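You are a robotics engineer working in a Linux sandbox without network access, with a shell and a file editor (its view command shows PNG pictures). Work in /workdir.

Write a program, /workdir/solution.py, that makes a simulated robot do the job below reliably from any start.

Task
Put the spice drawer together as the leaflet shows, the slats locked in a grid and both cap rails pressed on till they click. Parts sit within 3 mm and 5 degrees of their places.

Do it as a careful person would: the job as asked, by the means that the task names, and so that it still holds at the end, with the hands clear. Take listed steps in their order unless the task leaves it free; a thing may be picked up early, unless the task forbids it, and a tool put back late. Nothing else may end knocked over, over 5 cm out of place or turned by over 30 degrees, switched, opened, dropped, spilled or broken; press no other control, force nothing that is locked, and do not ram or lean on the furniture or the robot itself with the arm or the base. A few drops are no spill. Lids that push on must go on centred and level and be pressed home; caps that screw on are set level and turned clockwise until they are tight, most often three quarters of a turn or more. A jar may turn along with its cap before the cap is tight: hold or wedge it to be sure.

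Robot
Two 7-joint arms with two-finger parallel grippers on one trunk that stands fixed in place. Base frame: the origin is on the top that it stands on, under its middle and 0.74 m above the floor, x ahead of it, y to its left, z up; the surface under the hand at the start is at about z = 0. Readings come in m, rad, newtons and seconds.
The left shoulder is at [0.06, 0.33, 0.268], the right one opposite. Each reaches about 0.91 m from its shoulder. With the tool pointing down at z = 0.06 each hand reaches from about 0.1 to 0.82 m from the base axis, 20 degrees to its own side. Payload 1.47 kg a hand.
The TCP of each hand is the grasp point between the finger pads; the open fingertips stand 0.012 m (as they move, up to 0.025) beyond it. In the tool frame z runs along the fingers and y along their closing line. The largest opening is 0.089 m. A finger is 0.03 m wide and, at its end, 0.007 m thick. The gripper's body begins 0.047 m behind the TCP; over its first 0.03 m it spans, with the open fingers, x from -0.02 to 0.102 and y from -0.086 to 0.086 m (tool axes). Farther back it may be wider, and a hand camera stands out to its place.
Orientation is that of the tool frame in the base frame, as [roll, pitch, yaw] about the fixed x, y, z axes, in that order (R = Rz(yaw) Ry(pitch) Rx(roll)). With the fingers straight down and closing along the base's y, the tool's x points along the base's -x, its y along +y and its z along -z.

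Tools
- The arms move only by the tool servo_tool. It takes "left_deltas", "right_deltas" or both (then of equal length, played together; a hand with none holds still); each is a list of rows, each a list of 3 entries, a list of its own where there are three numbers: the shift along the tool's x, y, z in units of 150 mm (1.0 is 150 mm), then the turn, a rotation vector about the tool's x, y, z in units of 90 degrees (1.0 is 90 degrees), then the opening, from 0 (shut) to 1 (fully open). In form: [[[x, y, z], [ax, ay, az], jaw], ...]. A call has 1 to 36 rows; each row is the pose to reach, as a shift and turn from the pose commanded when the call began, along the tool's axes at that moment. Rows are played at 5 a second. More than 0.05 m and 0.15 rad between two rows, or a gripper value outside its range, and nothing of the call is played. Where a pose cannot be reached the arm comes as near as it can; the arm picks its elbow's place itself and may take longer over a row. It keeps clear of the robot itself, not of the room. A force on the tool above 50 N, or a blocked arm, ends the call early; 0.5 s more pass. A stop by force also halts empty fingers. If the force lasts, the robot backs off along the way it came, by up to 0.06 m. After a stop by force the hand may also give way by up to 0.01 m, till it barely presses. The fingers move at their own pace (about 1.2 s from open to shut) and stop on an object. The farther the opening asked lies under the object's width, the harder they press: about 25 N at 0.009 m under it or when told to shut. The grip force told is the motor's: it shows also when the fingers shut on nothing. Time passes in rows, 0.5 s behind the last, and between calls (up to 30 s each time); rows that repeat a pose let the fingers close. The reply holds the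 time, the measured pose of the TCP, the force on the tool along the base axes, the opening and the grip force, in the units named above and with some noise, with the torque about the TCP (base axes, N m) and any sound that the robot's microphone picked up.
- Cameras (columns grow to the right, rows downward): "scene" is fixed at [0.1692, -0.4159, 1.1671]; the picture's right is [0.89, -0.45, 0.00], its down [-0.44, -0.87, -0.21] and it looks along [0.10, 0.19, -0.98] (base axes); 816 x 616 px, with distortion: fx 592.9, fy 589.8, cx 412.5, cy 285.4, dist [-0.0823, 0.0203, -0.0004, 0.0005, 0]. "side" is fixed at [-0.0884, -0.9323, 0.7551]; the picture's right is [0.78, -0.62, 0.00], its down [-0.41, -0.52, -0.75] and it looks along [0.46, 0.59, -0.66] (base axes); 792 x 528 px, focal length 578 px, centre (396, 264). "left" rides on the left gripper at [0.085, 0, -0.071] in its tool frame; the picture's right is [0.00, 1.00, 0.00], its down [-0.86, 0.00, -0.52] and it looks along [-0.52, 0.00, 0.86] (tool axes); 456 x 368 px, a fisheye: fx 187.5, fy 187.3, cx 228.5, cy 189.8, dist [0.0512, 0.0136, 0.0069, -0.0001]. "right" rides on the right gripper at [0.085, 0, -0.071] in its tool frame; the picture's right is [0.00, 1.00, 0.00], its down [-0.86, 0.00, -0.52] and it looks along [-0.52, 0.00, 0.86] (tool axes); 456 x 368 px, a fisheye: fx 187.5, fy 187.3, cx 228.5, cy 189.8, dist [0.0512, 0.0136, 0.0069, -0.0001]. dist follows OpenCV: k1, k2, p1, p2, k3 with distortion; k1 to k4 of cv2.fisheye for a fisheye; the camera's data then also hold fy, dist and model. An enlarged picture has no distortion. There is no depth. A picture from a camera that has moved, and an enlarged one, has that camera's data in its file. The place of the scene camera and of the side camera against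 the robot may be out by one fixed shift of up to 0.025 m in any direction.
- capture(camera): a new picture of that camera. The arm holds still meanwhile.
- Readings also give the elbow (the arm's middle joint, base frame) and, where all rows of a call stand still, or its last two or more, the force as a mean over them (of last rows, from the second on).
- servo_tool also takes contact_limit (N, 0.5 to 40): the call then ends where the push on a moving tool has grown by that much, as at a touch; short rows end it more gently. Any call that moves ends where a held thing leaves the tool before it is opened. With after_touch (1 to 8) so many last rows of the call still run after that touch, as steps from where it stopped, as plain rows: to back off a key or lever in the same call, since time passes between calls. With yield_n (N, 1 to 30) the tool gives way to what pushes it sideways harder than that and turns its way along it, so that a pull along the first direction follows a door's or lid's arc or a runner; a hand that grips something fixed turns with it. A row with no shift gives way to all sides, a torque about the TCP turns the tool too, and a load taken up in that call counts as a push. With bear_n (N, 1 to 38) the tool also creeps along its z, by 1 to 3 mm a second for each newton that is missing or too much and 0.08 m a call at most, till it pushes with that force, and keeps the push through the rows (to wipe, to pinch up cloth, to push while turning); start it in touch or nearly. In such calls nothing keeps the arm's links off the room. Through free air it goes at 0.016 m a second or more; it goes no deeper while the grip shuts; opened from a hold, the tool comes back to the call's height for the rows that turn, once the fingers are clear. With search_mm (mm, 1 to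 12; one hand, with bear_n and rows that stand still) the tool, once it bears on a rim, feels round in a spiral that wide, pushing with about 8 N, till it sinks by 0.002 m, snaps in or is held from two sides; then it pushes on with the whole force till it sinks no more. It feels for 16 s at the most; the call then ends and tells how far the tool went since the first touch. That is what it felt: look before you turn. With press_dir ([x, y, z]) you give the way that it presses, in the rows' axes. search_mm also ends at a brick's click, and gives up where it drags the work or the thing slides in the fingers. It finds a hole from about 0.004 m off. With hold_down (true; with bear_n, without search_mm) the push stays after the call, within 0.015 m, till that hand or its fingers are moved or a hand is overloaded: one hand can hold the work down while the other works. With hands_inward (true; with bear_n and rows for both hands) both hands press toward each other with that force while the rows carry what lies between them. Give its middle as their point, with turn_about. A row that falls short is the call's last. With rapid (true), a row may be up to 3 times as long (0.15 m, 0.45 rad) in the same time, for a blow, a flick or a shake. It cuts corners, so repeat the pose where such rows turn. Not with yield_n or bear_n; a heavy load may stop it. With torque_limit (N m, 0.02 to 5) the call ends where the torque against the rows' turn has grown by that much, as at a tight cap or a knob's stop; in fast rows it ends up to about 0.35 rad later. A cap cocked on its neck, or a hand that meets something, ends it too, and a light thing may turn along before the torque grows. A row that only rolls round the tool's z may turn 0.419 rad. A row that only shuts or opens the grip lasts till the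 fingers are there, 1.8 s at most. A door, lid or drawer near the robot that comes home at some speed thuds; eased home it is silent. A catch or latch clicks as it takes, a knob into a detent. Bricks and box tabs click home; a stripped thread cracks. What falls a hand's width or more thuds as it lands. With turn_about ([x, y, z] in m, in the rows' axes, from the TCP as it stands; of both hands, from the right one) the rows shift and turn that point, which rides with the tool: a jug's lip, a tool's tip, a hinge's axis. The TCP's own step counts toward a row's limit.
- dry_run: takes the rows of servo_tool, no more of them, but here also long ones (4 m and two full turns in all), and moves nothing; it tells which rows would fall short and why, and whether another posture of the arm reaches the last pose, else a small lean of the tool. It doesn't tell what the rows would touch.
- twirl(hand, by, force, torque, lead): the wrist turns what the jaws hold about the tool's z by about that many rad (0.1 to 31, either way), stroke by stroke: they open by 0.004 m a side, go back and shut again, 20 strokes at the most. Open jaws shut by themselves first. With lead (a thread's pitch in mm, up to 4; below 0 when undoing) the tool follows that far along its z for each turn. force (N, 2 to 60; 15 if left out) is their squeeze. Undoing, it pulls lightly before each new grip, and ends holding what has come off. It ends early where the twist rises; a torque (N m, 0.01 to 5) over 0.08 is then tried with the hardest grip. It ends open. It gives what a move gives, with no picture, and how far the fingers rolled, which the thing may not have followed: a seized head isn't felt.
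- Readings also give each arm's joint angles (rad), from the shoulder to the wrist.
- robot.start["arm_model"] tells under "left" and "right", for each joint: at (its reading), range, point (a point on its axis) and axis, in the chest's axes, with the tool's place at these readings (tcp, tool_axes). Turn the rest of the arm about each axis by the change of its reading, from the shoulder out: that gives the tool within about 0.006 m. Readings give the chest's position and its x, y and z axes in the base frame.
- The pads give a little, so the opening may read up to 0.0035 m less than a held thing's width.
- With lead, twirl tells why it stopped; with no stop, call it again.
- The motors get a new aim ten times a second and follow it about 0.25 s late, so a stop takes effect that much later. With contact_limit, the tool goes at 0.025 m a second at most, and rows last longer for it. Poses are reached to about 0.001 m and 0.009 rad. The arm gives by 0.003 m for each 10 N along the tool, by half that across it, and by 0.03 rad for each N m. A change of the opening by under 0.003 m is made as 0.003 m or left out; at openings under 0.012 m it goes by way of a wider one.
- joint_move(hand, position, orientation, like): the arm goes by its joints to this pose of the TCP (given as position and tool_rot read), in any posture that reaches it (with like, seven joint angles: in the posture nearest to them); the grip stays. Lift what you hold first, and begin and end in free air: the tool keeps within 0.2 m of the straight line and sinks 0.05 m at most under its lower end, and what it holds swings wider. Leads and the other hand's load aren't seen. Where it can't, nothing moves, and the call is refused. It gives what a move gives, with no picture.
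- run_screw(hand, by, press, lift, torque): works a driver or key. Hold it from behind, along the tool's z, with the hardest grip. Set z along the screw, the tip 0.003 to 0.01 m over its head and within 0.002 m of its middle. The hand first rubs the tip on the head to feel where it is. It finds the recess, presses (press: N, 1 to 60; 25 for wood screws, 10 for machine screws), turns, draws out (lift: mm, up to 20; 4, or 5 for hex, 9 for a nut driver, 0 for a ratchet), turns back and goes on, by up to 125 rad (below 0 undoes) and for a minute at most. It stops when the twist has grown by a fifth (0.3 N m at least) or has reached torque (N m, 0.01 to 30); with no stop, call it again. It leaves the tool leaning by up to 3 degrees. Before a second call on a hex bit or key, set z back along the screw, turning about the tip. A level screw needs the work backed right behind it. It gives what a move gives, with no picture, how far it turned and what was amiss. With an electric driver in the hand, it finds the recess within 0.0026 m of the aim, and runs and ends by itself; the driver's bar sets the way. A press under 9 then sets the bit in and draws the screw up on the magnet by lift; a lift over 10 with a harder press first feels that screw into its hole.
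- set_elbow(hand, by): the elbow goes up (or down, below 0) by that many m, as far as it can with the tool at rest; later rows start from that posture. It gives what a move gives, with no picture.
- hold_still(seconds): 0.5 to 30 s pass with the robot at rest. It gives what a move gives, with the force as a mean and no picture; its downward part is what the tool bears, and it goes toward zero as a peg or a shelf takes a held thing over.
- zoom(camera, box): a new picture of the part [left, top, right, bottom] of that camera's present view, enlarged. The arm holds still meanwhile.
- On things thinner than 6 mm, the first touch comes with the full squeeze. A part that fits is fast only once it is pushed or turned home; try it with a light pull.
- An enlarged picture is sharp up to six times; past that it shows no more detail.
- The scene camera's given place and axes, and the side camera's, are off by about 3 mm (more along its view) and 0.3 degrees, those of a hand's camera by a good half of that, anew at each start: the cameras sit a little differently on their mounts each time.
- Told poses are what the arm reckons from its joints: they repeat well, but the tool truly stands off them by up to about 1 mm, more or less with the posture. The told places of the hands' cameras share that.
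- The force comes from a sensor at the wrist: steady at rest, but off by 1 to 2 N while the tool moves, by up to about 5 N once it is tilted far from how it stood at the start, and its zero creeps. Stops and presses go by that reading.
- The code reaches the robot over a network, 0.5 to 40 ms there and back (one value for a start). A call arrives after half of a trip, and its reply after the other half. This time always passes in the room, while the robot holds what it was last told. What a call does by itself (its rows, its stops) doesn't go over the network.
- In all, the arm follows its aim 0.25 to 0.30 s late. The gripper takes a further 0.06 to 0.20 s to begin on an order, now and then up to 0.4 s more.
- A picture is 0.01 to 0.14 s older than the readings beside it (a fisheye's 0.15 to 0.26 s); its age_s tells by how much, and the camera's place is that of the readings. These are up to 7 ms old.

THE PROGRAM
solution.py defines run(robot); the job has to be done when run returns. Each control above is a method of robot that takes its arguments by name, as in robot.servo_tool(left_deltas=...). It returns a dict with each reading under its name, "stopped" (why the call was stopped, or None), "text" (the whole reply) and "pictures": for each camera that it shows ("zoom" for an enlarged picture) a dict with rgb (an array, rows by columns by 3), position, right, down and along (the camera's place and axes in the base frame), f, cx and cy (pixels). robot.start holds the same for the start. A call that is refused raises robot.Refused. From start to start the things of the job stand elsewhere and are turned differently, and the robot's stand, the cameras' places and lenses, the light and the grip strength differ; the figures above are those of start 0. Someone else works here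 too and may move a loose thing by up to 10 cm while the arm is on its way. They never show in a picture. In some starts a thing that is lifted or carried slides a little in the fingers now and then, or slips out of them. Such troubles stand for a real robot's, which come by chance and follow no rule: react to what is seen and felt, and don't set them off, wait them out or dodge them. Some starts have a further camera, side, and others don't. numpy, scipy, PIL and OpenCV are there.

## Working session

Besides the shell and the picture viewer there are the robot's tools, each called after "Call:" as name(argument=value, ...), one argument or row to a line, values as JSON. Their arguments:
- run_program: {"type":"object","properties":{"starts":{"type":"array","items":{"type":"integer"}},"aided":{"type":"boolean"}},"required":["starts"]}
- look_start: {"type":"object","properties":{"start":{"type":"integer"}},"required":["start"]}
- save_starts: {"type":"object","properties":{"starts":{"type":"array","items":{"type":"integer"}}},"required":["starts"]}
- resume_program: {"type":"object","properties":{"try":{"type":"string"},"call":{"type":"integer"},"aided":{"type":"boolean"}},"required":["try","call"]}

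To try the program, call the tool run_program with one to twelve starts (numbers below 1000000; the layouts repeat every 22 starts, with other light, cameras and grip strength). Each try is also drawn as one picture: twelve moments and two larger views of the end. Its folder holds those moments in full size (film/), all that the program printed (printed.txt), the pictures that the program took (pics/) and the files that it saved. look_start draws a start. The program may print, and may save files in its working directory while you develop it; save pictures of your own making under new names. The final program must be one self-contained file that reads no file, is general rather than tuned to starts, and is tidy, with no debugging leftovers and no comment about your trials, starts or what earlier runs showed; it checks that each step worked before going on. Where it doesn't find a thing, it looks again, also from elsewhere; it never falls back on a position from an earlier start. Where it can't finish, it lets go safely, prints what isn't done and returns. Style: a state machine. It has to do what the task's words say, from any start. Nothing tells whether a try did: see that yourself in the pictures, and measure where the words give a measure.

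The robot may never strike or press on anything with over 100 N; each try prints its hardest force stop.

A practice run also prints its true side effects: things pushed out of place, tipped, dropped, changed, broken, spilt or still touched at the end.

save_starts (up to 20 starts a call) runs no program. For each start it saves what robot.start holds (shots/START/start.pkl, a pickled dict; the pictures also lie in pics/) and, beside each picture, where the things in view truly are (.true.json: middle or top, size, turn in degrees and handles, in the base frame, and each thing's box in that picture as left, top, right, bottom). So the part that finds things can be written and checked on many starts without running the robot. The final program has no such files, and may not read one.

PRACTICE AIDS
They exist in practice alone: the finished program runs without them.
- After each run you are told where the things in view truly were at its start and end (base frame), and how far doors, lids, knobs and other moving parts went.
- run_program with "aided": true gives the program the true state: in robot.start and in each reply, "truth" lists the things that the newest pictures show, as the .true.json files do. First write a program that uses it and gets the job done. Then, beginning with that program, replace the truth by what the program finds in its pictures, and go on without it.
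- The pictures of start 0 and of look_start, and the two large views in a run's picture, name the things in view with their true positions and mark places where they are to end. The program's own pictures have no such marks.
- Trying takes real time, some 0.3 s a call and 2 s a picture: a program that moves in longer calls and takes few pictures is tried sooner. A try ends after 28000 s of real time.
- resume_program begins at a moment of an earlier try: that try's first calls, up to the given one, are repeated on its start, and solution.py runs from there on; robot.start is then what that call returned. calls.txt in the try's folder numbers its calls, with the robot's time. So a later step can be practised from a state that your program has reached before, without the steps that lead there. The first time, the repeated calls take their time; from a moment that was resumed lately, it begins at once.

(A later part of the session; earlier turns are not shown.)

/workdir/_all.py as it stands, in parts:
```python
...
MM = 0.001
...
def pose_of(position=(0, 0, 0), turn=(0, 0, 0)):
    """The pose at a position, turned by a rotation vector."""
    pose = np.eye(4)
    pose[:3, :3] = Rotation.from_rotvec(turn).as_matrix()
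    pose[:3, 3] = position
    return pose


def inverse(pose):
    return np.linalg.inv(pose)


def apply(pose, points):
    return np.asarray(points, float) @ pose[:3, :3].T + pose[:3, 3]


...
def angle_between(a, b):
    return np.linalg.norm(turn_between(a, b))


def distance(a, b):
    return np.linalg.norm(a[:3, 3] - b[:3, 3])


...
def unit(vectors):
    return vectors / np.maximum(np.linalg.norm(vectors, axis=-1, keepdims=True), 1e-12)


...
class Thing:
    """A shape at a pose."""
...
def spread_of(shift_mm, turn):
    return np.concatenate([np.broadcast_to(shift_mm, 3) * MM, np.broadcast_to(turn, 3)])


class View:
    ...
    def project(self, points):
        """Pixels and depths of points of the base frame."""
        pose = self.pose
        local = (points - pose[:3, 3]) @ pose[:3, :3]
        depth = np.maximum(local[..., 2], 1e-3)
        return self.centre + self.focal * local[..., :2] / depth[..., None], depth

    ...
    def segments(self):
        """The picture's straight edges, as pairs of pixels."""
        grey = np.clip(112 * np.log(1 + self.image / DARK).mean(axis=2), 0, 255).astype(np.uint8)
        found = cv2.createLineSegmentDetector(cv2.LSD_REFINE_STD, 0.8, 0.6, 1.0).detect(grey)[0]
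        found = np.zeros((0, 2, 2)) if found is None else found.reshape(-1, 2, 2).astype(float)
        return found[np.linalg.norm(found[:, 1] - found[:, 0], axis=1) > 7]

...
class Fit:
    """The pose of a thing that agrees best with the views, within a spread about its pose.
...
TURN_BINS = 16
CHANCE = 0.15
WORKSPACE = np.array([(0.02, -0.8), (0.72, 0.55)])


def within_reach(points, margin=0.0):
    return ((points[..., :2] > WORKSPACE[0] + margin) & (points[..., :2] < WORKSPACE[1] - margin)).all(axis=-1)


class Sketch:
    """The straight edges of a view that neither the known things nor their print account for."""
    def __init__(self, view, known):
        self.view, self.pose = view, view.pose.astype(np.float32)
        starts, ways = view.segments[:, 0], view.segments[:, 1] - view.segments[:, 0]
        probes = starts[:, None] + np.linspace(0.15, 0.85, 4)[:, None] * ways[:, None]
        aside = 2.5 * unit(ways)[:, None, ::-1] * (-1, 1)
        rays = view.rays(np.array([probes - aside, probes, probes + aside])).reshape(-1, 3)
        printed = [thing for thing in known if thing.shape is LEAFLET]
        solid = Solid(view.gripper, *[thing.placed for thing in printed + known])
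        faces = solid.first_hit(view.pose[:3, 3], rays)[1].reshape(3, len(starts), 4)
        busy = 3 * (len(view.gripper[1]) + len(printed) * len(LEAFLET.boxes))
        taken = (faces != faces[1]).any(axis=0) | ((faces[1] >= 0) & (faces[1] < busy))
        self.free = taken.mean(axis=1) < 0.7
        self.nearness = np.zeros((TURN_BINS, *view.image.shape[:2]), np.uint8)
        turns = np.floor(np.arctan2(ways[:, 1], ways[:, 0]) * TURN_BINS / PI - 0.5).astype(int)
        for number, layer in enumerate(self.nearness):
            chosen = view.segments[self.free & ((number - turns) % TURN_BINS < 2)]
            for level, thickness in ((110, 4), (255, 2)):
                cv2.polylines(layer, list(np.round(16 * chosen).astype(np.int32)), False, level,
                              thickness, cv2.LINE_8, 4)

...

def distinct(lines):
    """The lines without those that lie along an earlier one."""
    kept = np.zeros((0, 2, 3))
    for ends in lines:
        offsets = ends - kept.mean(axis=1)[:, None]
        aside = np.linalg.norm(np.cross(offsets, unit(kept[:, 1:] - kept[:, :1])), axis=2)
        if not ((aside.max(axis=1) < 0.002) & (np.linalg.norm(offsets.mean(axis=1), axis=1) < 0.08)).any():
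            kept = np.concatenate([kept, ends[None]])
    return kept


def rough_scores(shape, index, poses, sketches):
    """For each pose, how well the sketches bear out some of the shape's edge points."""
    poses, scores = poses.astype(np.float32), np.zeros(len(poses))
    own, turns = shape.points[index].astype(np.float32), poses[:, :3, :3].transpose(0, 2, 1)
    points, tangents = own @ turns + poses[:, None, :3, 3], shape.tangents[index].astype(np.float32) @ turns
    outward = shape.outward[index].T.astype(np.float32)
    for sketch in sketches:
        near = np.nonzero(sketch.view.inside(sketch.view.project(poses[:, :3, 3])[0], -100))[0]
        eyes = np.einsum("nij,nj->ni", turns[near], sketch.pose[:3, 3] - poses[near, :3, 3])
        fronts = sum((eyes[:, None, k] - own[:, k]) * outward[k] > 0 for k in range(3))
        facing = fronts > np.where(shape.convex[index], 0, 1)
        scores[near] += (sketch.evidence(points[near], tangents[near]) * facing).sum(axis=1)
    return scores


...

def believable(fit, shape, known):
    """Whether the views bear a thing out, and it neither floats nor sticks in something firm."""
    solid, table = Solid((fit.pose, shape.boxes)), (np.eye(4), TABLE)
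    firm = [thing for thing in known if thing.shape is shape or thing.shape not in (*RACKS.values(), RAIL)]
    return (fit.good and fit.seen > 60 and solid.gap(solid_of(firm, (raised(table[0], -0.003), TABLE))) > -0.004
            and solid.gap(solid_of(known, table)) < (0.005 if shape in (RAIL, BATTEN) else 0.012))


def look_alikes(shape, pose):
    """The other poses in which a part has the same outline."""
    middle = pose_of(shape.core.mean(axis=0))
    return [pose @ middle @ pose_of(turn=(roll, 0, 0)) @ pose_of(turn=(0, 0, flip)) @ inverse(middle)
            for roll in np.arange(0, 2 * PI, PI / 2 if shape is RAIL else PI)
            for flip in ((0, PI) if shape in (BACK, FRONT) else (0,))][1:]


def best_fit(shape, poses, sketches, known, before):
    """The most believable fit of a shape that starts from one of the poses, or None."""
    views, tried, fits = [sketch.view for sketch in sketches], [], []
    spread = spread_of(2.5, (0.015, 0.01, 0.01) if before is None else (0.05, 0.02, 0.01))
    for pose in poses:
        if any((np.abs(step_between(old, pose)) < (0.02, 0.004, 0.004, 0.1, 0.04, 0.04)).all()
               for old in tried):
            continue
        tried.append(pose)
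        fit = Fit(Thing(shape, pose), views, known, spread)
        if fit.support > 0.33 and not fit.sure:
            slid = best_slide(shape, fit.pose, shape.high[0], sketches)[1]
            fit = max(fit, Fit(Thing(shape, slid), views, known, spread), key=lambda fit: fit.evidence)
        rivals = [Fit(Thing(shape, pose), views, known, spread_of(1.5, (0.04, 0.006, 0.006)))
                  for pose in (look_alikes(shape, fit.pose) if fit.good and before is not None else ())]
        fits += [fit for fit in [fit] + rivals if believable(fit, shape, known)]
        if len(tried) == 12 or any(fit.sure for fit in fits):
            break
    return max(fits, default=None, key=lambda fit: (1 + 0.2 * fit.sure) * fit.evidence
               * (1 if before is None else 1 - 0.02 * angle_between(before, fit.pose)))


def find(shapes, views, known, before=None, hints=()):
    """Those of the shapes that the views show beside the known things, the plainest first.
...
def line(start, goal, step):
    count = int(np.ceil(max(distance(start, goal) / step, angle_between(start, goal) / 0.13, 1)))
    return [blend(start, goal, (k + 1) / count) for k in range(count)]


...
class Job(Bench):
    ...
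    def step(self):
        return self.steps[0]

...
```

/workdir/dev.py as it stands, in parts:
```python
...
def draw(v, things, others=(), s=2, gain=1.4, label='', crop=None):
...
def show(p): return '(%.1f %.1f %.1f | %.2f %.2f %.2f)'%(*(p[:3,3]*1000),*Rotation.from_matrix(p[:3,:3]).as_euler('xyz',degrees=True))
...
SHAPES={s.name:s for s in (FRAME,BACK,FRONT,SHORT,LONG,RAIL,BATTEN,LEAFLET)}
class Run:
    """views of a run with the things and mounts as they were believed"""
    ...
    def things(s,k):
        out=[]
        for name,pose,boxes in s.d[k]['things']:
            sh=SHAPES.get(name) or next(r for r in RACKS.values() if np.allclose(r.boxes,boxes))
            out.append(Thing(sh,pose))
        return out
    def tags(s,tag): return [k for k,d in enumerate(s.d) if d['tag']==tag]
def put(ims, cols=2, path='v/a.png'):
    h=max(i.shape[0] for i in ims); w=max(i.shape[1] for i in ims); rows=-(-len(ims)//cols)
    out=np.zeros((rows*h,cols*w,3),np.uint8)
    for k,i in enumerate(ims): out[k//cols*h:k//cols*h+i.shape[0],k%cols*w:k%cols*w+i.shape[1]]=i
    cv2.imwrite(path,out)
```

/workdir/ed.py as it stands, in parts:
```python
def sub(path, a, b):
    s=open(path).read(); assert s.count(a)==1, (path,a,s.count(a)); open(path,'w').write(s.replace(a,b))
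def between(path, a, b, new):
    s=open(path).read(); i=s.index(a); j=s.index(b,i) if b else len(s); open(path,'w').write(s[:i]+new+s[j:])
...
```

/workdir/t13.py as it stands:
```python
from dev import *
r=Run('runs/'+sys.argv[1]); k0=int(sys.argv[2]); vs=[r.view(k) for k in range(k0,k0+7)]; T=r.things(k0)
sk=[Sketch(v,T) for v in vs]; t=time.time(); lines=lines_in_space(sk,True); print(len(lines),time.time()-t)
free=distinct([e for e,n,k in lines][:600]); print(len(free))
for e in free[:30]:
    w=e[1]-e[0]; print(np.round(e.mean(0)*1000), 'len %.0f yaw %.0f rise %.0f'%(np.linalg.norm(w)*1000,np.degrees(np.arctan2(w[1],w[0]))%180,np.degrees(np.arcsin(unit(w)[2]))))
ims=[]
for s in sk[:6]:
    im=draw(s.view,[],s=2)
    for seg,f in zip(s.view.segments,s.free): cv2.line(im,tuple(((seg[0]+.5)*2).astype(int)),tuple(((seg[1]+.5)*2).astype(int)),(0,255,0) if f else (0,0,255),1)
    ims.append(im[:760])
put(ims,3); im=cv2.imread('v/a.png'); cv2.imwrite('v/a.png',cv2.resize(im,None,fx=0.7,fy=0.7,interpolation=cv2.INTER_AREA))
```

```bash
cd /workdir && python t13.py 023_start2 23 | head -40; ls runs/023_start2
```

```text
272 1.219975471496582
264
[512. 379.  39.] len 205 yaw 149 rise 22
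[536. 398.  24.] len 225 yaw 168 rise 9
[328.  19.  24.] len 128 yaw 2 rise -13
[465.  45.  48.] len 62 yaw 85 rise 31
[325.  20.  18.] len 131 yaw 1 rise -7
[192.  46.  48.] len 63 yaw 96 rise -30
[192.  42.  48.] len 67 yaw 97 rise -25
[229.  18.  30.] len 69 yaw 1 rise -3
[193.  45.  51.] len 62 yaw 93 rise -28
[463.  45.  51.] len 64 yaw 83 rise 30
[464.  45.  51.] len 63 yaw 87 rise 29
[227.  19.  24.] len 72 yaw 179 rise 8
[229.  19.  24.] len 65 yaw 1 rise 0
[228.  18.  27.] len 54 yaw 180 rise -23
[223.  18.  21.] len 60 yaw 180 rise -9
[226.  19.  24.] len 64 yaw 180 rise -17
[225.  18.  21.] len 63 yaw 0 rise 0
[257.  44.  48.] len 54 yaw 94 rise 25
[465.  45.  48.] len 58 yaw 86 rise 21
[225.  18.  27.] len 56 yaw 178 rise -6
[259.  45.  51.] len 58 yaw 96 rise 29
[332.  44.  45.] len 55 yaw 90 rise -29
[228.  18.  27.] len 73 yaw 177 rise 15
[258.  45.  48.] len 54 yaw 91 rise 26
[430.  18.  24.] len 70 yaw 0 rise -3
[332.  46.  48.] len 60 yaw 93 rise -28
[429.  18.  24.] len 63 yaw 180 rise 4
[324.  43.  48.] len 54 yaw 88 rise 29
[325.  45.  48.] len 58 yaw 94 rise 28
[329.  50.  33.] len 63 yaw 93 rise -27
calls.txt
data.pkl
film
film.png
log.txt
pics
printed.txt
solution.py
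states.pkl
```

View /workdir/v/a.png

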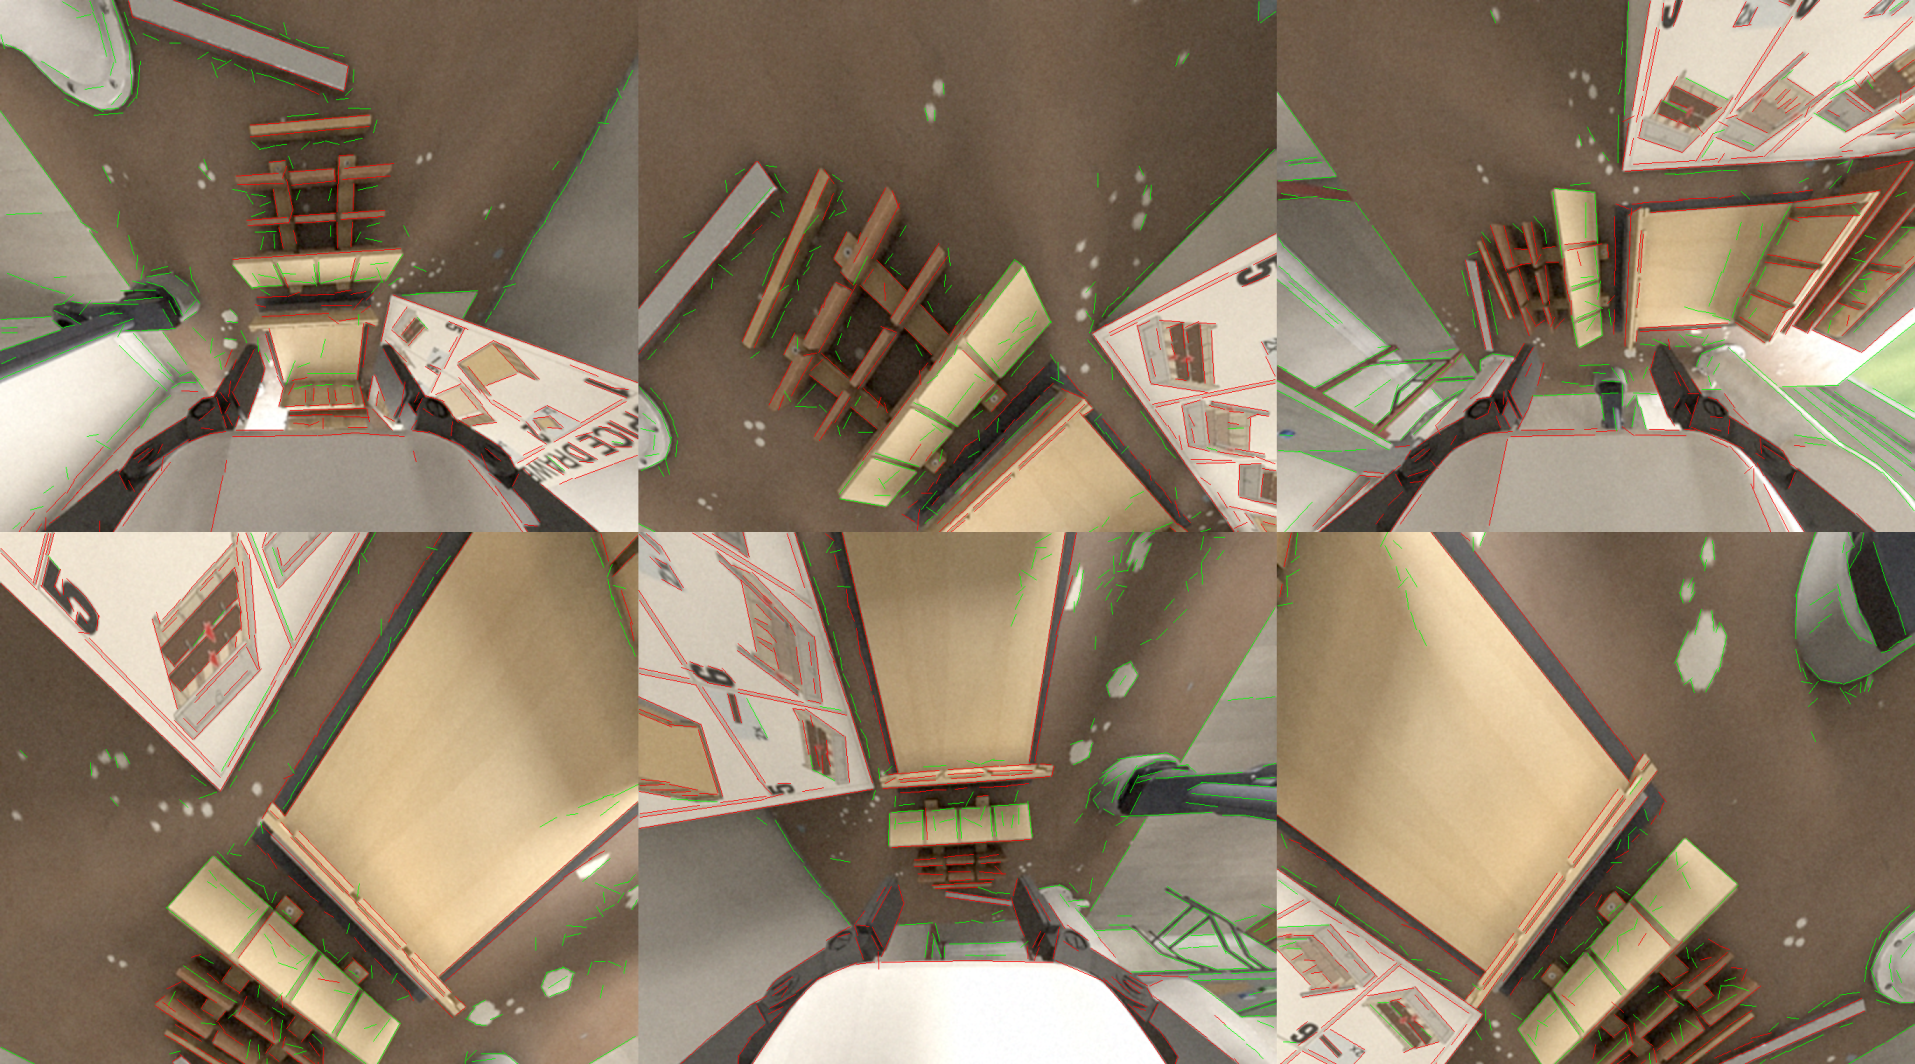

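```bash
cd /workdir && cp -r src src_bak1 && cat ed.py && cat t11.py && for s in 2 7 9 11 6 4; do echo == $s; grep -n -E "^(SEARCH|LOCATE|FINISH)|FORCED" runs/023_start$s/log.txt | head -12; done; python - <<'E'
from dev import *
for s in (2,7,9,11,6,4):
    r=Run(f'runs/023_start{s}'); print(s, r.tags('search'))
E
```

```text
def sub(path, a, b):
    s=open(path).read(); assert s.count(a)==1, (path,a,s.count(a)); open(path,'w').write(s.replace(a,b))
def between(path, a, b, new):
    s=open(path).read(); i=s.index(a); j=s.index(b,i) if b else len(s); open(path,'w').write(s[:i]+new+s[j:])
G='src/g_job.py'; A='src/e_arm.py'; D='src/d_search.py'; V='src/c_vision.py'; GEO='src/a_geometry.py'; SH='src/b_shapes.py'; GR='src/f_grasps.py'
from dev import *
for name in sys.argv[1:]:
    r=Run('runs/'+name); vs=[r.view(k) for k in range(14)]; F=[t for t in r.things(r.tags('locate')[0]) if t.shape is FRAME]
    t0=time.time(); f=find(KIT[:-2],vs,F); f+=find(KIT[-2:],vs,F+f); print(name,len(f),'%.0f s'%(time.time()-t0),[(t.shape.name[:5],*np.round(t.pose[:3,3]*1000).astype(int).tolist()) for t in f])
== 2
210:LOCATE [the back panel] call 54 t=130 cpu=49
216:    FORCED DROP 1 21 (330.1 25.4 52.9 | -0.32 0.09 179.77)
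218:SEARCH [the back panel] call 65 t=178 cpu=49
245:SEARCH [the back panel] call 85 t=210 cpu=56
270:SEARCH [the back panel] call 105 t=245 cpu=63
285:SEARCH [the back panel] call 144 t=322 cpu=74
323:SEARCH [the back panel] call 166 t=373 cpu=83
343:SEARCH [the back panel] call 186 t=411 cpu=90
360:FINISH [the back panel] call 225 t=487 cpu=103
== 7
50:LOCATE [the back panel] call 54 t=130 cpu=23
56:    FORCED DROP 6 21 (330.3 25.2 119.8 | -0.21 0.11 -179.71)
59:SEARCH [the back panel] call 65 t=164 cpu=24
75:SEARCH [the back panel] call 85 t=197 cpu=29
94:SEARCH [the back panel] call 105 t=232 cpu=35
113:SEARCH [the back panel] call 144 t=308 cpu=48
129:SEARCH [the back panel] call 166 t=360 cpu=53
148:SEARCH [the back panel] call 186 t=395 cpu=60
163:FINISH [the back panel] call 225 t=472 cpu=75
== 9
62:LOCATE [the back panel] call 54 t=123 cpu=24
68:    FORCED DROP 4 21 (328.9 24.9 103.0 | -0.49 0.18 180.00)
70:SEARCH [the back panel] call 65 t=163 cpu=24
91:SEARCH [the back panel] call 85 t=196 cpu=31
110:SEARCH [the back panel] call 105 t=231 cpu=37
132:SEARCH [the back panel] call 144 t=308 cpu=50
155:SEARCH [the back panel] call 166 t=360 cpu=57
170:SEARCH [the back panel] call 186 t=396 cpu=63
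191:FINISH [the back panel] call 225 t=473 cpu=79
== 11
20:LOCATE [the back panel] call 54 t=125 cpu=17
26:    FORCED DROP 3 21 (329.7 25.2 85.8 | -0.44 0.19 179.88)
28:SEARCH [the back panel] call 65 t=158 cpu=17
54:SEARCH [the back panel] call 85 t=190 cpu=25
72:SEARCH [the back panel] call 105 t=227 cpu=31
109:SEARCH [the back panel] call 144 t=305 cpu=46
136:SEARCH [the back panel] call 166 t=360 cpu=54
154:SEARCH [the back panel] call 186 t=396 cpu=61
199:FINISH [the back panel] call 225 t=474 cpu=79
== 6
19:LOCATE [the back panel] call 54 t=125 cpu=17
25:    FORCED DROP 7 21 (336.7 11.1 119.7 | -0.09 0.27 173.35)
28:SEARCH [the back panel] call 65 t=159 cpu=18
53:LOCATE [the back panel] call 85 t=192 cpu=25
54:SEARCH [the back panel] call 85 t=192 cpu=31
62:LOCATE [the back panel] call 107 t=248 cpu=36
63:FINISH [the back panel] call 107 t=248 cpu=41
== 4
19:LOCATE [the back panel] call 54 t=124 cpu=18
25:    FORCED DROP 5 21 (329.6 25.5 120.0 | -0.44 -0.03 -179.83)
27:SEARCH [the back panel] call 65 t=159 cpu=18
41:LOCATE [the back panel] call 85 t=192 cpu=23
72:LOCATE [the front] call 139 t=291 cpu=25
78:    FORCED DROP 1 22 (330.0 -476.2 51.6 | -0.21 -0.13 0.17)
80:SEARCH [the front] call 150 t=309 cpu=25
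106:SEARCH [the front] call 170 t=342 cpu=33
128:SEARCH [the front] call 190 t=379 cpu=42
152:SEARCH [the front] call 229 t=457 cpu=58
178:SEARCH [the front] call 249 t=505 cpu=68
201:SEARCH [the front] call 269 t=544 cpu=77
2 [23, 24, 25, 26, 27, 28, 29, 30, 31, 32, 33, 34, 35, 36, 37, 38, 39, 40, 41, 42, 43, 44, 45, 46, 47, 48, 49, 50, 51, 52, 53, 54, 55, 56, 57, 58, 59, 60, 61, 62, 63, 64, 65, 66, 67, 68, 69, 70, 71, 72, 73, 74, 75, 76, 77, 78]
7 [23, 24, 25, 26, 27, 28, 29, 30, 31, 32, 33, 34, 35, 36, 37, 38, 39, 40, 41, 42, 43, 44, 45, 46, 47, 48, 49, 50, 51, 52, 53, 54, 55, 56, 57, 58, 59, 60, 61, 62, 63, 64, 65, 66, 67, 68, 69, 70, 71, 72, 73, 74, 75, 76, 77, 78]
9 [23, 24, 25, 26, 27, 28, 29, 30, 31, 32, 33, 34, 35, 36, 37, 38, 39, 40, 41, 42, 43, 44, 45, 46, 47, 48, 49, 50, 51, 52, 53, 54, 55, 56, 57, 58, 59, 60, 61, 62, 63, 64, 65, 66, 67, 68, 69, 70, 71, 72, 73, 74, 75, 76, 77, 78]
11 [23, 24, 25, 26, 27, 28, 29, 30, 31, 32, 33, 34, 35, 36, 37, 38, 39, 40, 41, 42, 43, 44, 45, 46, 47, 48, 49, 50, 51, 52, 53, 54, 55, 56, 57, 58, 59, 60, 61, 62, 63, 64, 65, 66, 67, 68, 69, 70, 71, 72, 73, 74, 75, 76, 77, 78]
6 [23, 24, 25, 26, 27, 28, 29, 30, 31, 32, 33, 34, 35, 36]
4 [23, 24, 25, 26, 27, 28, 29, 37, 38, 39, 40, 41, 42, 43, 44, 45, 46, 47, 48, 49, 50, 51, 52, 53, 54, 55, 56, 57, 58, 59, 60, 61, 62, 63, 64, 65, 66, 67, 68, 69, 70, 71, 72, 73, 74, 75, 76, 77, 78, 79, 80, 81, 82, 83, 84, 85, 86, 87, 88, 89, 90, 91, 92]
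```

```bash
cd /workdir && cat > /tmp/e1.py <<'E'
from ed import *
between(D, "        self.nearness = np.zeros((TURN_BINS", "def distinct(lines):", '''        self.remoteness = np.ones((TURN_BINS, *view.image.shape[:2]), np.uint8)
        turns = np.floor(np.arctan2(ways[:, 1], ways[:, 0]) * TURN_BINS / PI - 0.5).astype(int)
        for number, layer in enumerate(self.remoteness):
            chosen = view.segments[self.free & ((number - turns) % TURN_BINS < 2)]
            cv2.polylines(layer, list(np.round(16 * chosen).astype(np.int32)), False, 0, shift=4)
            layer[:] = np.minimum(4 * cv2.distanceTransform(layer, cv2.DIST_L2, 3), 255)

    def evidence(self, points, tangents, blur):
        """How much this sketch speaks for (above 0) or against an edge within blur px of each point."""
        view, turn = self.view, self.pose[:3, :3]
        local = turn.T @ (points - self.pose[:3, 3]).reshape(-1, 3).T
        u, v = local[:2] / np.maximum(local[2], 1e-3)
        column, row = (view.focal * w + float(c + 0.5) for w, c in zip((u, v), view.centre))
        inside = np.nonzero((column > 2) & (column < view.size[0] - 2)
                            & (row > 2) & (row < view.size[1] - 2))[0]
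        way = turn.T @ np.broadcast_to(tangents, points.shape).reshape(-1, 3)[inside].T
        angle = np.arctan2(way[1] - v[inside] * way[2], way[0] - u[inside] * way[2])
        worth = np.exp(-0.5 * (np.arange(256) / 4 / blur) ** 2) - CHANCE
        result = np.zeros(len(u), np.float32)
        result[inside] = worth[self.remoteness[np.floor(angle * TURN_BINS / PI).astype(int) % TURN_BINS,
                                               row[inside].astype(int), column[inside].astype(int)]]
        return result.reshape(points.shape[:-1])


def lines_in_space(sketches, sloping):
    """The edges that several sketches agree on, best first: (ends, sketch's and segment's number).

    An edge counts for more where the sketches show that it goes on beyond its ends.
    """
    rises = np.arange(-0.45, 0.46, 0.025) if sloping else np.zeros(1)
    height, rise = (grid.ravel() for grid in np.meshgrid(np.arange(0, 0.125, 0.003), rises))
    shares, found = np.linspace(-0.875, 1.875, 12, dtype=np.float32)[:, None], []
    for number, sketch in enumerate(sketches):
        eye, rays = sketch.pose[:3, 3], sketch.view.rays(sketch.view.segments)
        rays = rays / np.maximum(-rays[..., 2:], 1e-3)
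        flat = eye + rays * (eye[2] - 0.04)
        lengths = np.linalg.norm(flat[:, 1] - flat[:, 0], axis=1)
        chosen = np.nonzero(sketch.free & (lengths > (0.04 if sloping else 0.025))
                            & within_reach(flat.mean(axis=1)))[0]
        for batch in np.array_split(chosen, 1 + len(chosen) * len(height) // 5000):
            levels = height[:, None] + rise[:, None] * lengths[batch, None, None] * (-0.5, 0.5)
            ends = (eye + rays[batch, None] * (eye[2] - levels[..., None])).astype(np.float32)
            ways = ends[:, :, 1:] - ends[:, :, :1]
            points = ends[:, :, :1] + shares * ways
            scores = sum(other.evidence(points, ways, SHARP) for other in sketches if other is not sketch)
            before, scores, beyond = np.moveaxis(scores.reshape(*levels.shape[:2], 3, 4).mean(axis=3), 2, 0)
            scores += np.clip(before, 0, scores) + np.clip(beyond, 0, scores)
            scores *= levels.min(axis=2) > -0.003
            for k, score, level, end in zip(batch, scores, levels, ends):
                for _ in range(2):
                    best = np.argmax(score)
                    if score[best] > 0.8:
                        found.append((score[best] * lengths[k], end[best].astype(float), number, k))
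                    score[np.abs(level.mean(axis=1) - level[best].mean()) < 0.012] = 0
    return [entry[1:] for entry in sorted(found, key=lambda entry: -entry[0])]


''')
sub(D, "CHANCE = 0.15\n", "CHANCE = 0.15\nSHARP = 1.5\n")
between(D, "def rough_scores(", "def believable(", '''def rough_scores(shape, index, poses, sketches, blur=SHARP):
    """For each pose, how well the sketches bear out some of the shape's edge points."""
    poses, scores = poses.astype(np.float32), np.zeros(len(poses))
    own, turns = shape.points[index].astype(np.float32), poses[:, :3, :3].transpose(0, 2, 1)
    points, tangents = own @ turns + poses[:, None, :3, 3], shape.tangents[index].astype(np.float32) @ turns
    outward = shape.outward[index].T.astype(np.float32)
    for sketch in sketches:
        near = np.nonzero(sketch.view.inside(sketch.view.project(poses[:, :3, 3])[0], -100))[0]
        eyes = np.einsum("nij,nj->ni", turns[near], sketch.pose[:3, 3] - poses[near, :3, 3])
        fronts = sum((eyes[:, None, k] - own[:, k]) * outward[k] > 0 for k in range(3))
        facing = fronts > np.where(shape.convex[index], 0, 1)
        scores[near] += (sketch.evidence(points[near], tangents[near], blur) * facing).sum(axis=1)
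    return scores


def sample_of(shape, count):
    return np.random.default_rng(0).permutation(len(shape.points))[:count]


def candidates(shape, lines, sketches, any_way_up):
    """Poses, the likeliest first, at which a long edge of the shape's core lies on a line."""
    rolls = np.arange(0, 2 * PI, PI / 24) if any_way_up else [shape.roll]
    edges = np.array([pose_of(turn=(0, 0, flip)) @ pose_of(turn=(roll, 0, 0)) @ pose_of((0, -y, -z))
                      for flip in (0, PI) for roll in rolls
                      for y in shape.core[:, 1] for z in shape.core[:, 2]])
    section = np.unique(shape.corners[:, 1:], axis=0)
    waist = np.nonzero((shape.tangents[:, 0] == 1) & (np.abs(shape.points[:, 0] - 0.016) < 0.007))[0]
    starts, spares = [np.zeros((0, 4, 4))], []
    for start, end in lines:
        way, spare = unit(end - start), np.ptp(shape.core[:, 0]) + 0.01 - np.linalg.norm(end - start)
        poses = (pose_of((start + end) / 2, (0, 0, np.arctan2(way[1], way[0])))
                 @ pose_of(turn=(0, -np.arcsin(way[2]), 0)) @ edges)
        feet = (poses[:, 2, 1:3] @ section.T).min(axis=1) + poses[:, 2, 3]
        starts.append(poses[(feet > -0.006) & (any_way_up | (feet < 0.012)) & (spare > 0)])
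        if len(starts[-1]) > 16:
            starts[-1] = starts[-1][np.argsort(-rough_scores(shape, waist, starts[-1], sketches, 3))[:8]]
        spares += [spare / 2] * len(starts[-1])
    starts = np.concatenate(starts)
    scores = rough_scores(shape, waist, starts, sketches, 3 if any_way_up else SHARP)
    poses = np.array([best_slide(shape, starts[k], spares[k], sketches)
                      for k in np.argsort(-scores)[:300 if any_way_up else 80]]).reshape(-1, 4, 4)
    for blur, count in ((5, 100), (3, 60), (SHARP, 30)) if any_way_up else ():
        poses = climbed(shape, ranked(shape, poses, sketches, blur)[:count], sketches, blur)
    return ranked(shape, poses[within_reach(poses[:, :3, 3])], sketches, SHARP)


def ranked(shape, poses, sketches, blur):
    """The poses by their rough score, without those that are much like a better one."""
    kept, marks = [], np.zeros((0, 2, 3))
    for pose in poses[np.argsort(-rough_scores(shape, sample_of(shape, 200), poses, sketches, blur))]:
        mark = apply(pose, shape.core)
        if not (np.linalg.norm(marks - mark, axis=2).max(axis=1) < 0.002 + blur * MM).any():
            kept, marks = kept + [pose], np.concatenate([marks, mark[None]])
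    return np.array(kept).reshape(-1, 4, 4)


def climbed(shape, poses, sketches, blur):
    """The poses after a random climb in their rough score."""
    random, middle = np.random.default_rng(0), pose_of(shape.core.mean(axis=0))
    stride = blur * spread_of((1.2, 0.4, 0.4), (0.012, 0.004, 0.004))
    for _ in range(5):
        steps = random.normal(size=(24, 6)) * stride * (np.arange(24) > 0)[:, None]
        trials = poses[:, None] @ [middle @ pose_of(step[:3], step[3:]) @ inverse(middle) for step in steps]
        scores = rough_scores(shape, sample_of(shape, 100), trials.reshape(-1, 4, 4), sketches, blur)
        poses = trials[np.arange(len(poses)), scores.reshape(-1, 24).argmax(axis=1)]
    return poses


def best_slide(shape, pose, span, sketches):
    """The pose, slid lengthwise to its best rough score."""
    slides = np.linspace(-span, span, 1 + int(span / 0.002))
    poses = pose + slides[:, None, None] * np.outer(pose[:, 0], (0, 0, 0, 1))
    return poses[rough_scores(shape, sample_of(shape, 120), poses, sketches, 2).argmax()]


''')
sub(D, "best_slide(shape, fit.pose, shape.high[0], sketches)[1]", "best_slide(shape, fit.pose, shape.high[0], sketches)")
E
python /tmp/e1.py && cat > cases.py <<'E'
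CASES=[]
def add(run,k0,shape,mid,sets=((0,7),(7,14),(14,28))):
    for a,b in sets: CASES.append((run,k0+a,k0+b,shape,mid))
add('023_start2',23,'back panel',(328,47,43))
add('023_start7',23,'back panel',(343,51,46))
add('023_start11',23,'back panel',(310,47,43))
add('023_start9',23,'back panel',(330,32,29))
add('023_start6',23,'back panel',(361,-4,27),((0,7),(7,14)))
add('023_start4',37,'front',None)
add('017_start5',28,'front',None,((0,7),))
add('017_start23',28,'front',None,((0,7),))
E
cat > t14.py <<'E'
from dev import *
from cases import CASES
sel=sys.argv[1:]
import builtins
NF=[0]; _f=Fit.__init__
def _f2(s,*a,**k): NF[0]+=1; _f(s,*a,**k); LAST.append(s)
Fit.__init__=_f2
cache_={}
for n,(run,a,b,name,mid) in enumerate(CASES):
    if sel and not any(x==str(n) or (x.startswith('0') and len(x)>2 and run.startswith(x)) or (x=='odd' and n%2) or (x=='even' and n%2==0) for x in sel): continue
    if run not in cache_: cache_={run:Run('runs/'+run)}
    r=cache_[run]; vs=[r.view(k) for k in range(a,b)]; T=r.things(a); sh=SHAPES[name]
    before=next((t.pose for k in range(a,0,-1) for t in r.things(k) if t.shape is sh and not any(np.allclose(t.pose,u.pose,atol=0.004) for u in T if u.shape is sh)),np.eye(4))
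    t0=time.time(); NF[0]=0; LAST=[]; f=find([sh],vs,T,before)
    if not f: print(n,run,a,name,'NONE','fits',NF[0],'best %.2f'%max([x.support for x in LAST]+[0]),'%.0fs'%(time.time()-t0)); continue
    ft=min(LAST,key=lambda x:distance(x.pose,f[0].pose)+angle_between(x.pose,f[0].pose))
    print(n,run,a,name,show(f[0].pose),'err',mid and np.round(f[0].middle*1000-mid),'sup %.2f %.2f'%(ft.support,ft.end_support),'fits',NF[0],'%.0fs'%(time.time()-t0))
E
(python t14.py even > /tmp/o1 & python t14.py odd > /tmp/o2; wait; sort -n /tmp/o1 /tmp/o2)
```

```text
0 023_start2 23 back panel NONE fits 37 best 0.55 19s
1 023_start2 30 back panel (328.2 22.2 21.0 | 49.26 -0.00 179.92) err [0. 2. 1.] sup 0.70 0.69 fits 4 13s
2 023_start2 37 back panel NONE fits 13 best 0.39 30s
3 023_start7 23 back panel NONE fits 21 best 0.45 19s
4 023_start7 30 back panel NONE fits 28 best 0.54 16s
5 023_start7 37 back panel NONE fits 19 best 0.52 31s
6 023_start11 23 back panel NONE fits 29 best 0.53 20s
7 023_start11 30 back panel NONE fits 30 best 0.50 19s
8 023_start11 37 back panel NONE fits 39 best 0.57 36s
9 023_start9 23 back panel NONE fits 24 best 0.54 18s
10 023_start9 30 back panel (328.1 -3.9 28.3 | 89.79 -0.11 178.93) err [-1. -1. -1.] sup 0.70 0.83 fits 5 14s
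11 023_start9 37 back panel NONE fits 15 best 0.39 30s
12 023_start6 23 back panel (361.0 -30.1 4.7 | 50.02 -0.05 179.86) err [0. 1. 0.] sup 0.68 0.69 fits 9 14s
13 023_start6 30 back panel (361.7 -30.6 5.2 | 49.30 0.29 179.87) err [ 1. -0.  1.] sup 0.73 0.70 fits 4 13s
14 023_start4 37 front (329.1 -503.4 8.9 | -66.76 -0.32 1.42) err None sup 0.91 0.91 fits 7 16s
15 023_start4 44 front (329.0 -503.4 8.5 | -66.83 -0.47 1.38) err None sup 0.92 0.94 fits 4 13s
16 023_start4 51 front (329.2 -504.0 9.2 | -67.65 -0.33 1.42) err None sup 0.87 0.84 fits 21 23s
17 017_start5 28 front (331.4 -505.3 9.1 | -67.47 -0.18 0.14) err None sup 0.91 0.92 fits 25 21s
18 017_start23 28 front (332.0 -467.2 42.0 | 78.99 -0.11 -1.04) err None sup 0.67 0.71 fits 4 10s
```

```bash
cd /workdir && cat > t15.py <<'E'
from dev import *
from cases import CASES
run,a,b,name,mid=CASES[int(sys.argv[1])]
r=Run('runs/'+run); vs=[r.view(k) for k in range(a,b)]; T=r.things(a); shape=SHAPES[name]
p=np.eye(4); x=list(map(float,sys.argv[2:8])); p[:3,3]=np.array(x[:3])*MM; p[:3,:3]=Rotation.from_euler('xyz',x[3:],degrees=True).as_matrix()
f=Fit(Thing(shape,p),vs,T,spread_of(2.5,(0.05,0.02,0.01))); print('true',show(f.pose),f.support,f.end_support,f.seen, believable(f,shape,T)); true=f.pose
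sk=[Sketch(v,T) for v in vs]; lines=lines_in_space(sk,True); free=distinct([e for e,n,k in lines][:600]); print(len(lines),len(free))
for e in free[:14]:
    w=e[1]-e[0]; print(np.round(e.mean(0)*1000), 'len %.0f yaw %.0f rise %.0f'%(np.linalg.norm(w)*1000,np.degrees(np.arctan2(w[1],w[0]))%180,np.degrees(np.arcsin(unit(w)[2]))))
def err(P):
    alts=[true]+look_alikes(shape,true)
    return np.min([np.linalg.norm(np.array([apply(q,shape.core) for q in P])-apply(t,shape.core),axis=2).max(axis=1) for t in alts],axis=0)*1000
_r=ranked
def ranked2(shape,poses,sketches,blur):
    out=_r(shape,poses,sketches,blur); e=err(out); s=rough_scores(shape,sample_of(shape,200),np.concatenate([[true],out]),sketches,blur)
    print('blur',blur,'n',len(out),'true score %.0f'%s[0],'top',np.round(s[1:6]),np.round(e[:5]),'nearest',e.argmin(),round(e.min()),'score %.0f'%s[1+e.argmin()]); return out
import dev; dev.ranked=ranked2
P=dev.candidates(shape,free,sk,True)
for q in P[:5]: print(show(q))
put([draw(v,[Thing(shape,true),Thing(shape,P[0])],T)[:700] for v in vs[:2]],2)
E
python t15.py 0 328.2 22.2 21 49.26 0 179.92; python t15.py 9 328.1 -3.9 28.3 89.79 -0.11 178.93
```

```text
true (328.3 22.1 21.7 | 49.63 -0.04 179.90) 0.6959007800106205 0.7005891029872823 3146 True
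286 273
[325.  19.  24.] len 129 yaw 0 rise -3
[324.  21.  12.] len 134 yaw 1 rise -4
[485. 353.  60.] len 207 yaw 131 rise 31
[551. 412.  12.] len 243 yaw 173 rise 6
[687.  60.  45.] len 188 yaw 86 rise 4
[429.  18.  24.] len 69 yaw 179 rise 7
[223. 420.   6.] len 112 yaw 7 rise -5
[429.  18.  24.] len 68 yaw 0 rise -3
[363.  20.  18.] len 54 yaw 0 rise 5
[225.  19.  27.] len 61 yaw 0 rise -3
[368.  21.  12.] len 71 yaw 4 rise -22
[225.  18.  24.] len 63 yaw 180 rise -3
[429.  18.  24.] len 63 yaw 180 rise 3
[222. 404.  18.] len 113 yaw 170 rise 8
blur 5 n 242 true score 546 top [213. 211. 210. 208. 206.] [258. 263. 269. 253. 261.] nearest 87 146 score 109
blur 3 n 93 true score 487 top [161. 159. 153. 151. 149.] [261. 264. 211. 265. 207.] nearest 58 151 score 82
blur 1.5 n 54 true score 403 top [94. 94. 92. 87. 85.] [210. 208. 210. 265. 209.] nearest 45 150 score 28
blur 1.5 n 29 true score 403 top [94. 93. 92. 92. 90.] [210. 209. 210. 257. 263.] nearest 22 193 score 61
(266.4 -40.1 -1.7 | 97.39 27.28 -84.98)
(263.8 -41.4 -2.8 | 97.85 27.93 -86.81)
(265.6 -40.4 -5.0 | 97.68 27.78 -85.51)
(255.8 81.8 56.6 | 94.25 30.14 -86.50)
(254.4 85.2 54.7 | 96.14 25.22 -84.74)
true (328.2 -3.7 28.8 | 90.06 -0.03 178.92) 0.7250532712195144 0.8354219720731355 2852 True
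345 316
[289. 426.   0.] len 271 yaw 1 rise -1
[352. 389.  30.] len 272 yaw 16 rise -12
[355. 370.  45.] len 257 yaw 15 rise -12
[226. 413.  12.] len 265 yaw 5 rise -4
[232. 424.   3.] len 253 yaw 177 rise 3
[230. 404.  18.] len 250 yaw 170 rise 8
[229. 399.  24.] len 257 yaw 8 rise -7
[292. 408.  12.] len 261 yaw 4 rise -3
[524. 379.  39.] len 286 yaw 160 rise 16
[333.  -2.  33.] len 243 yaw 179 rise -1
[492. 357.  57.] len 269 yaw 143 rise 26
[362.  -3.  33.] len 175 yaw 179 rise 0
[351.  -2.  33.] len 186 yaw 179 rise 1
[193. 427.   0.] len 94 yaw 179 rise 1
blur 5 n 257 true score 591 top [242. 238. 238. 229. 225.] [234. 244. 241. 244. 244.] nearest 231 160 score 109
blur 3 n 93 true score 550 top [183. 174. 171. 168. 167.] [248. 243. 248. 250. 245.] nearest 83 186 score 96
blur 1.5 n 60 true score 474 top [107. 103. 101.  96.  93.] [274. 275. 276. 245. 277.] nearest 35 206 score 62
blur 1.5 n 30 true score 474 top [108. 105. 104. 100. 100.] [275. 275. 275. 277. 242.] nearest 18 209 score 81
(179.9 -63.0 6.7 | -86.63 8.20 -94.80)
(185.7 -67.0 25.2 | -85.99 -1.36 -92.18)
(184.9 -66.8 23.4 | -86.38 -0.86 -92.50)
(183.2 -65.3 11.9 | -81.50 1.20 -92.93)
(260.6 68.0 34.2 | 96.29 11.37 -93.14)
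```

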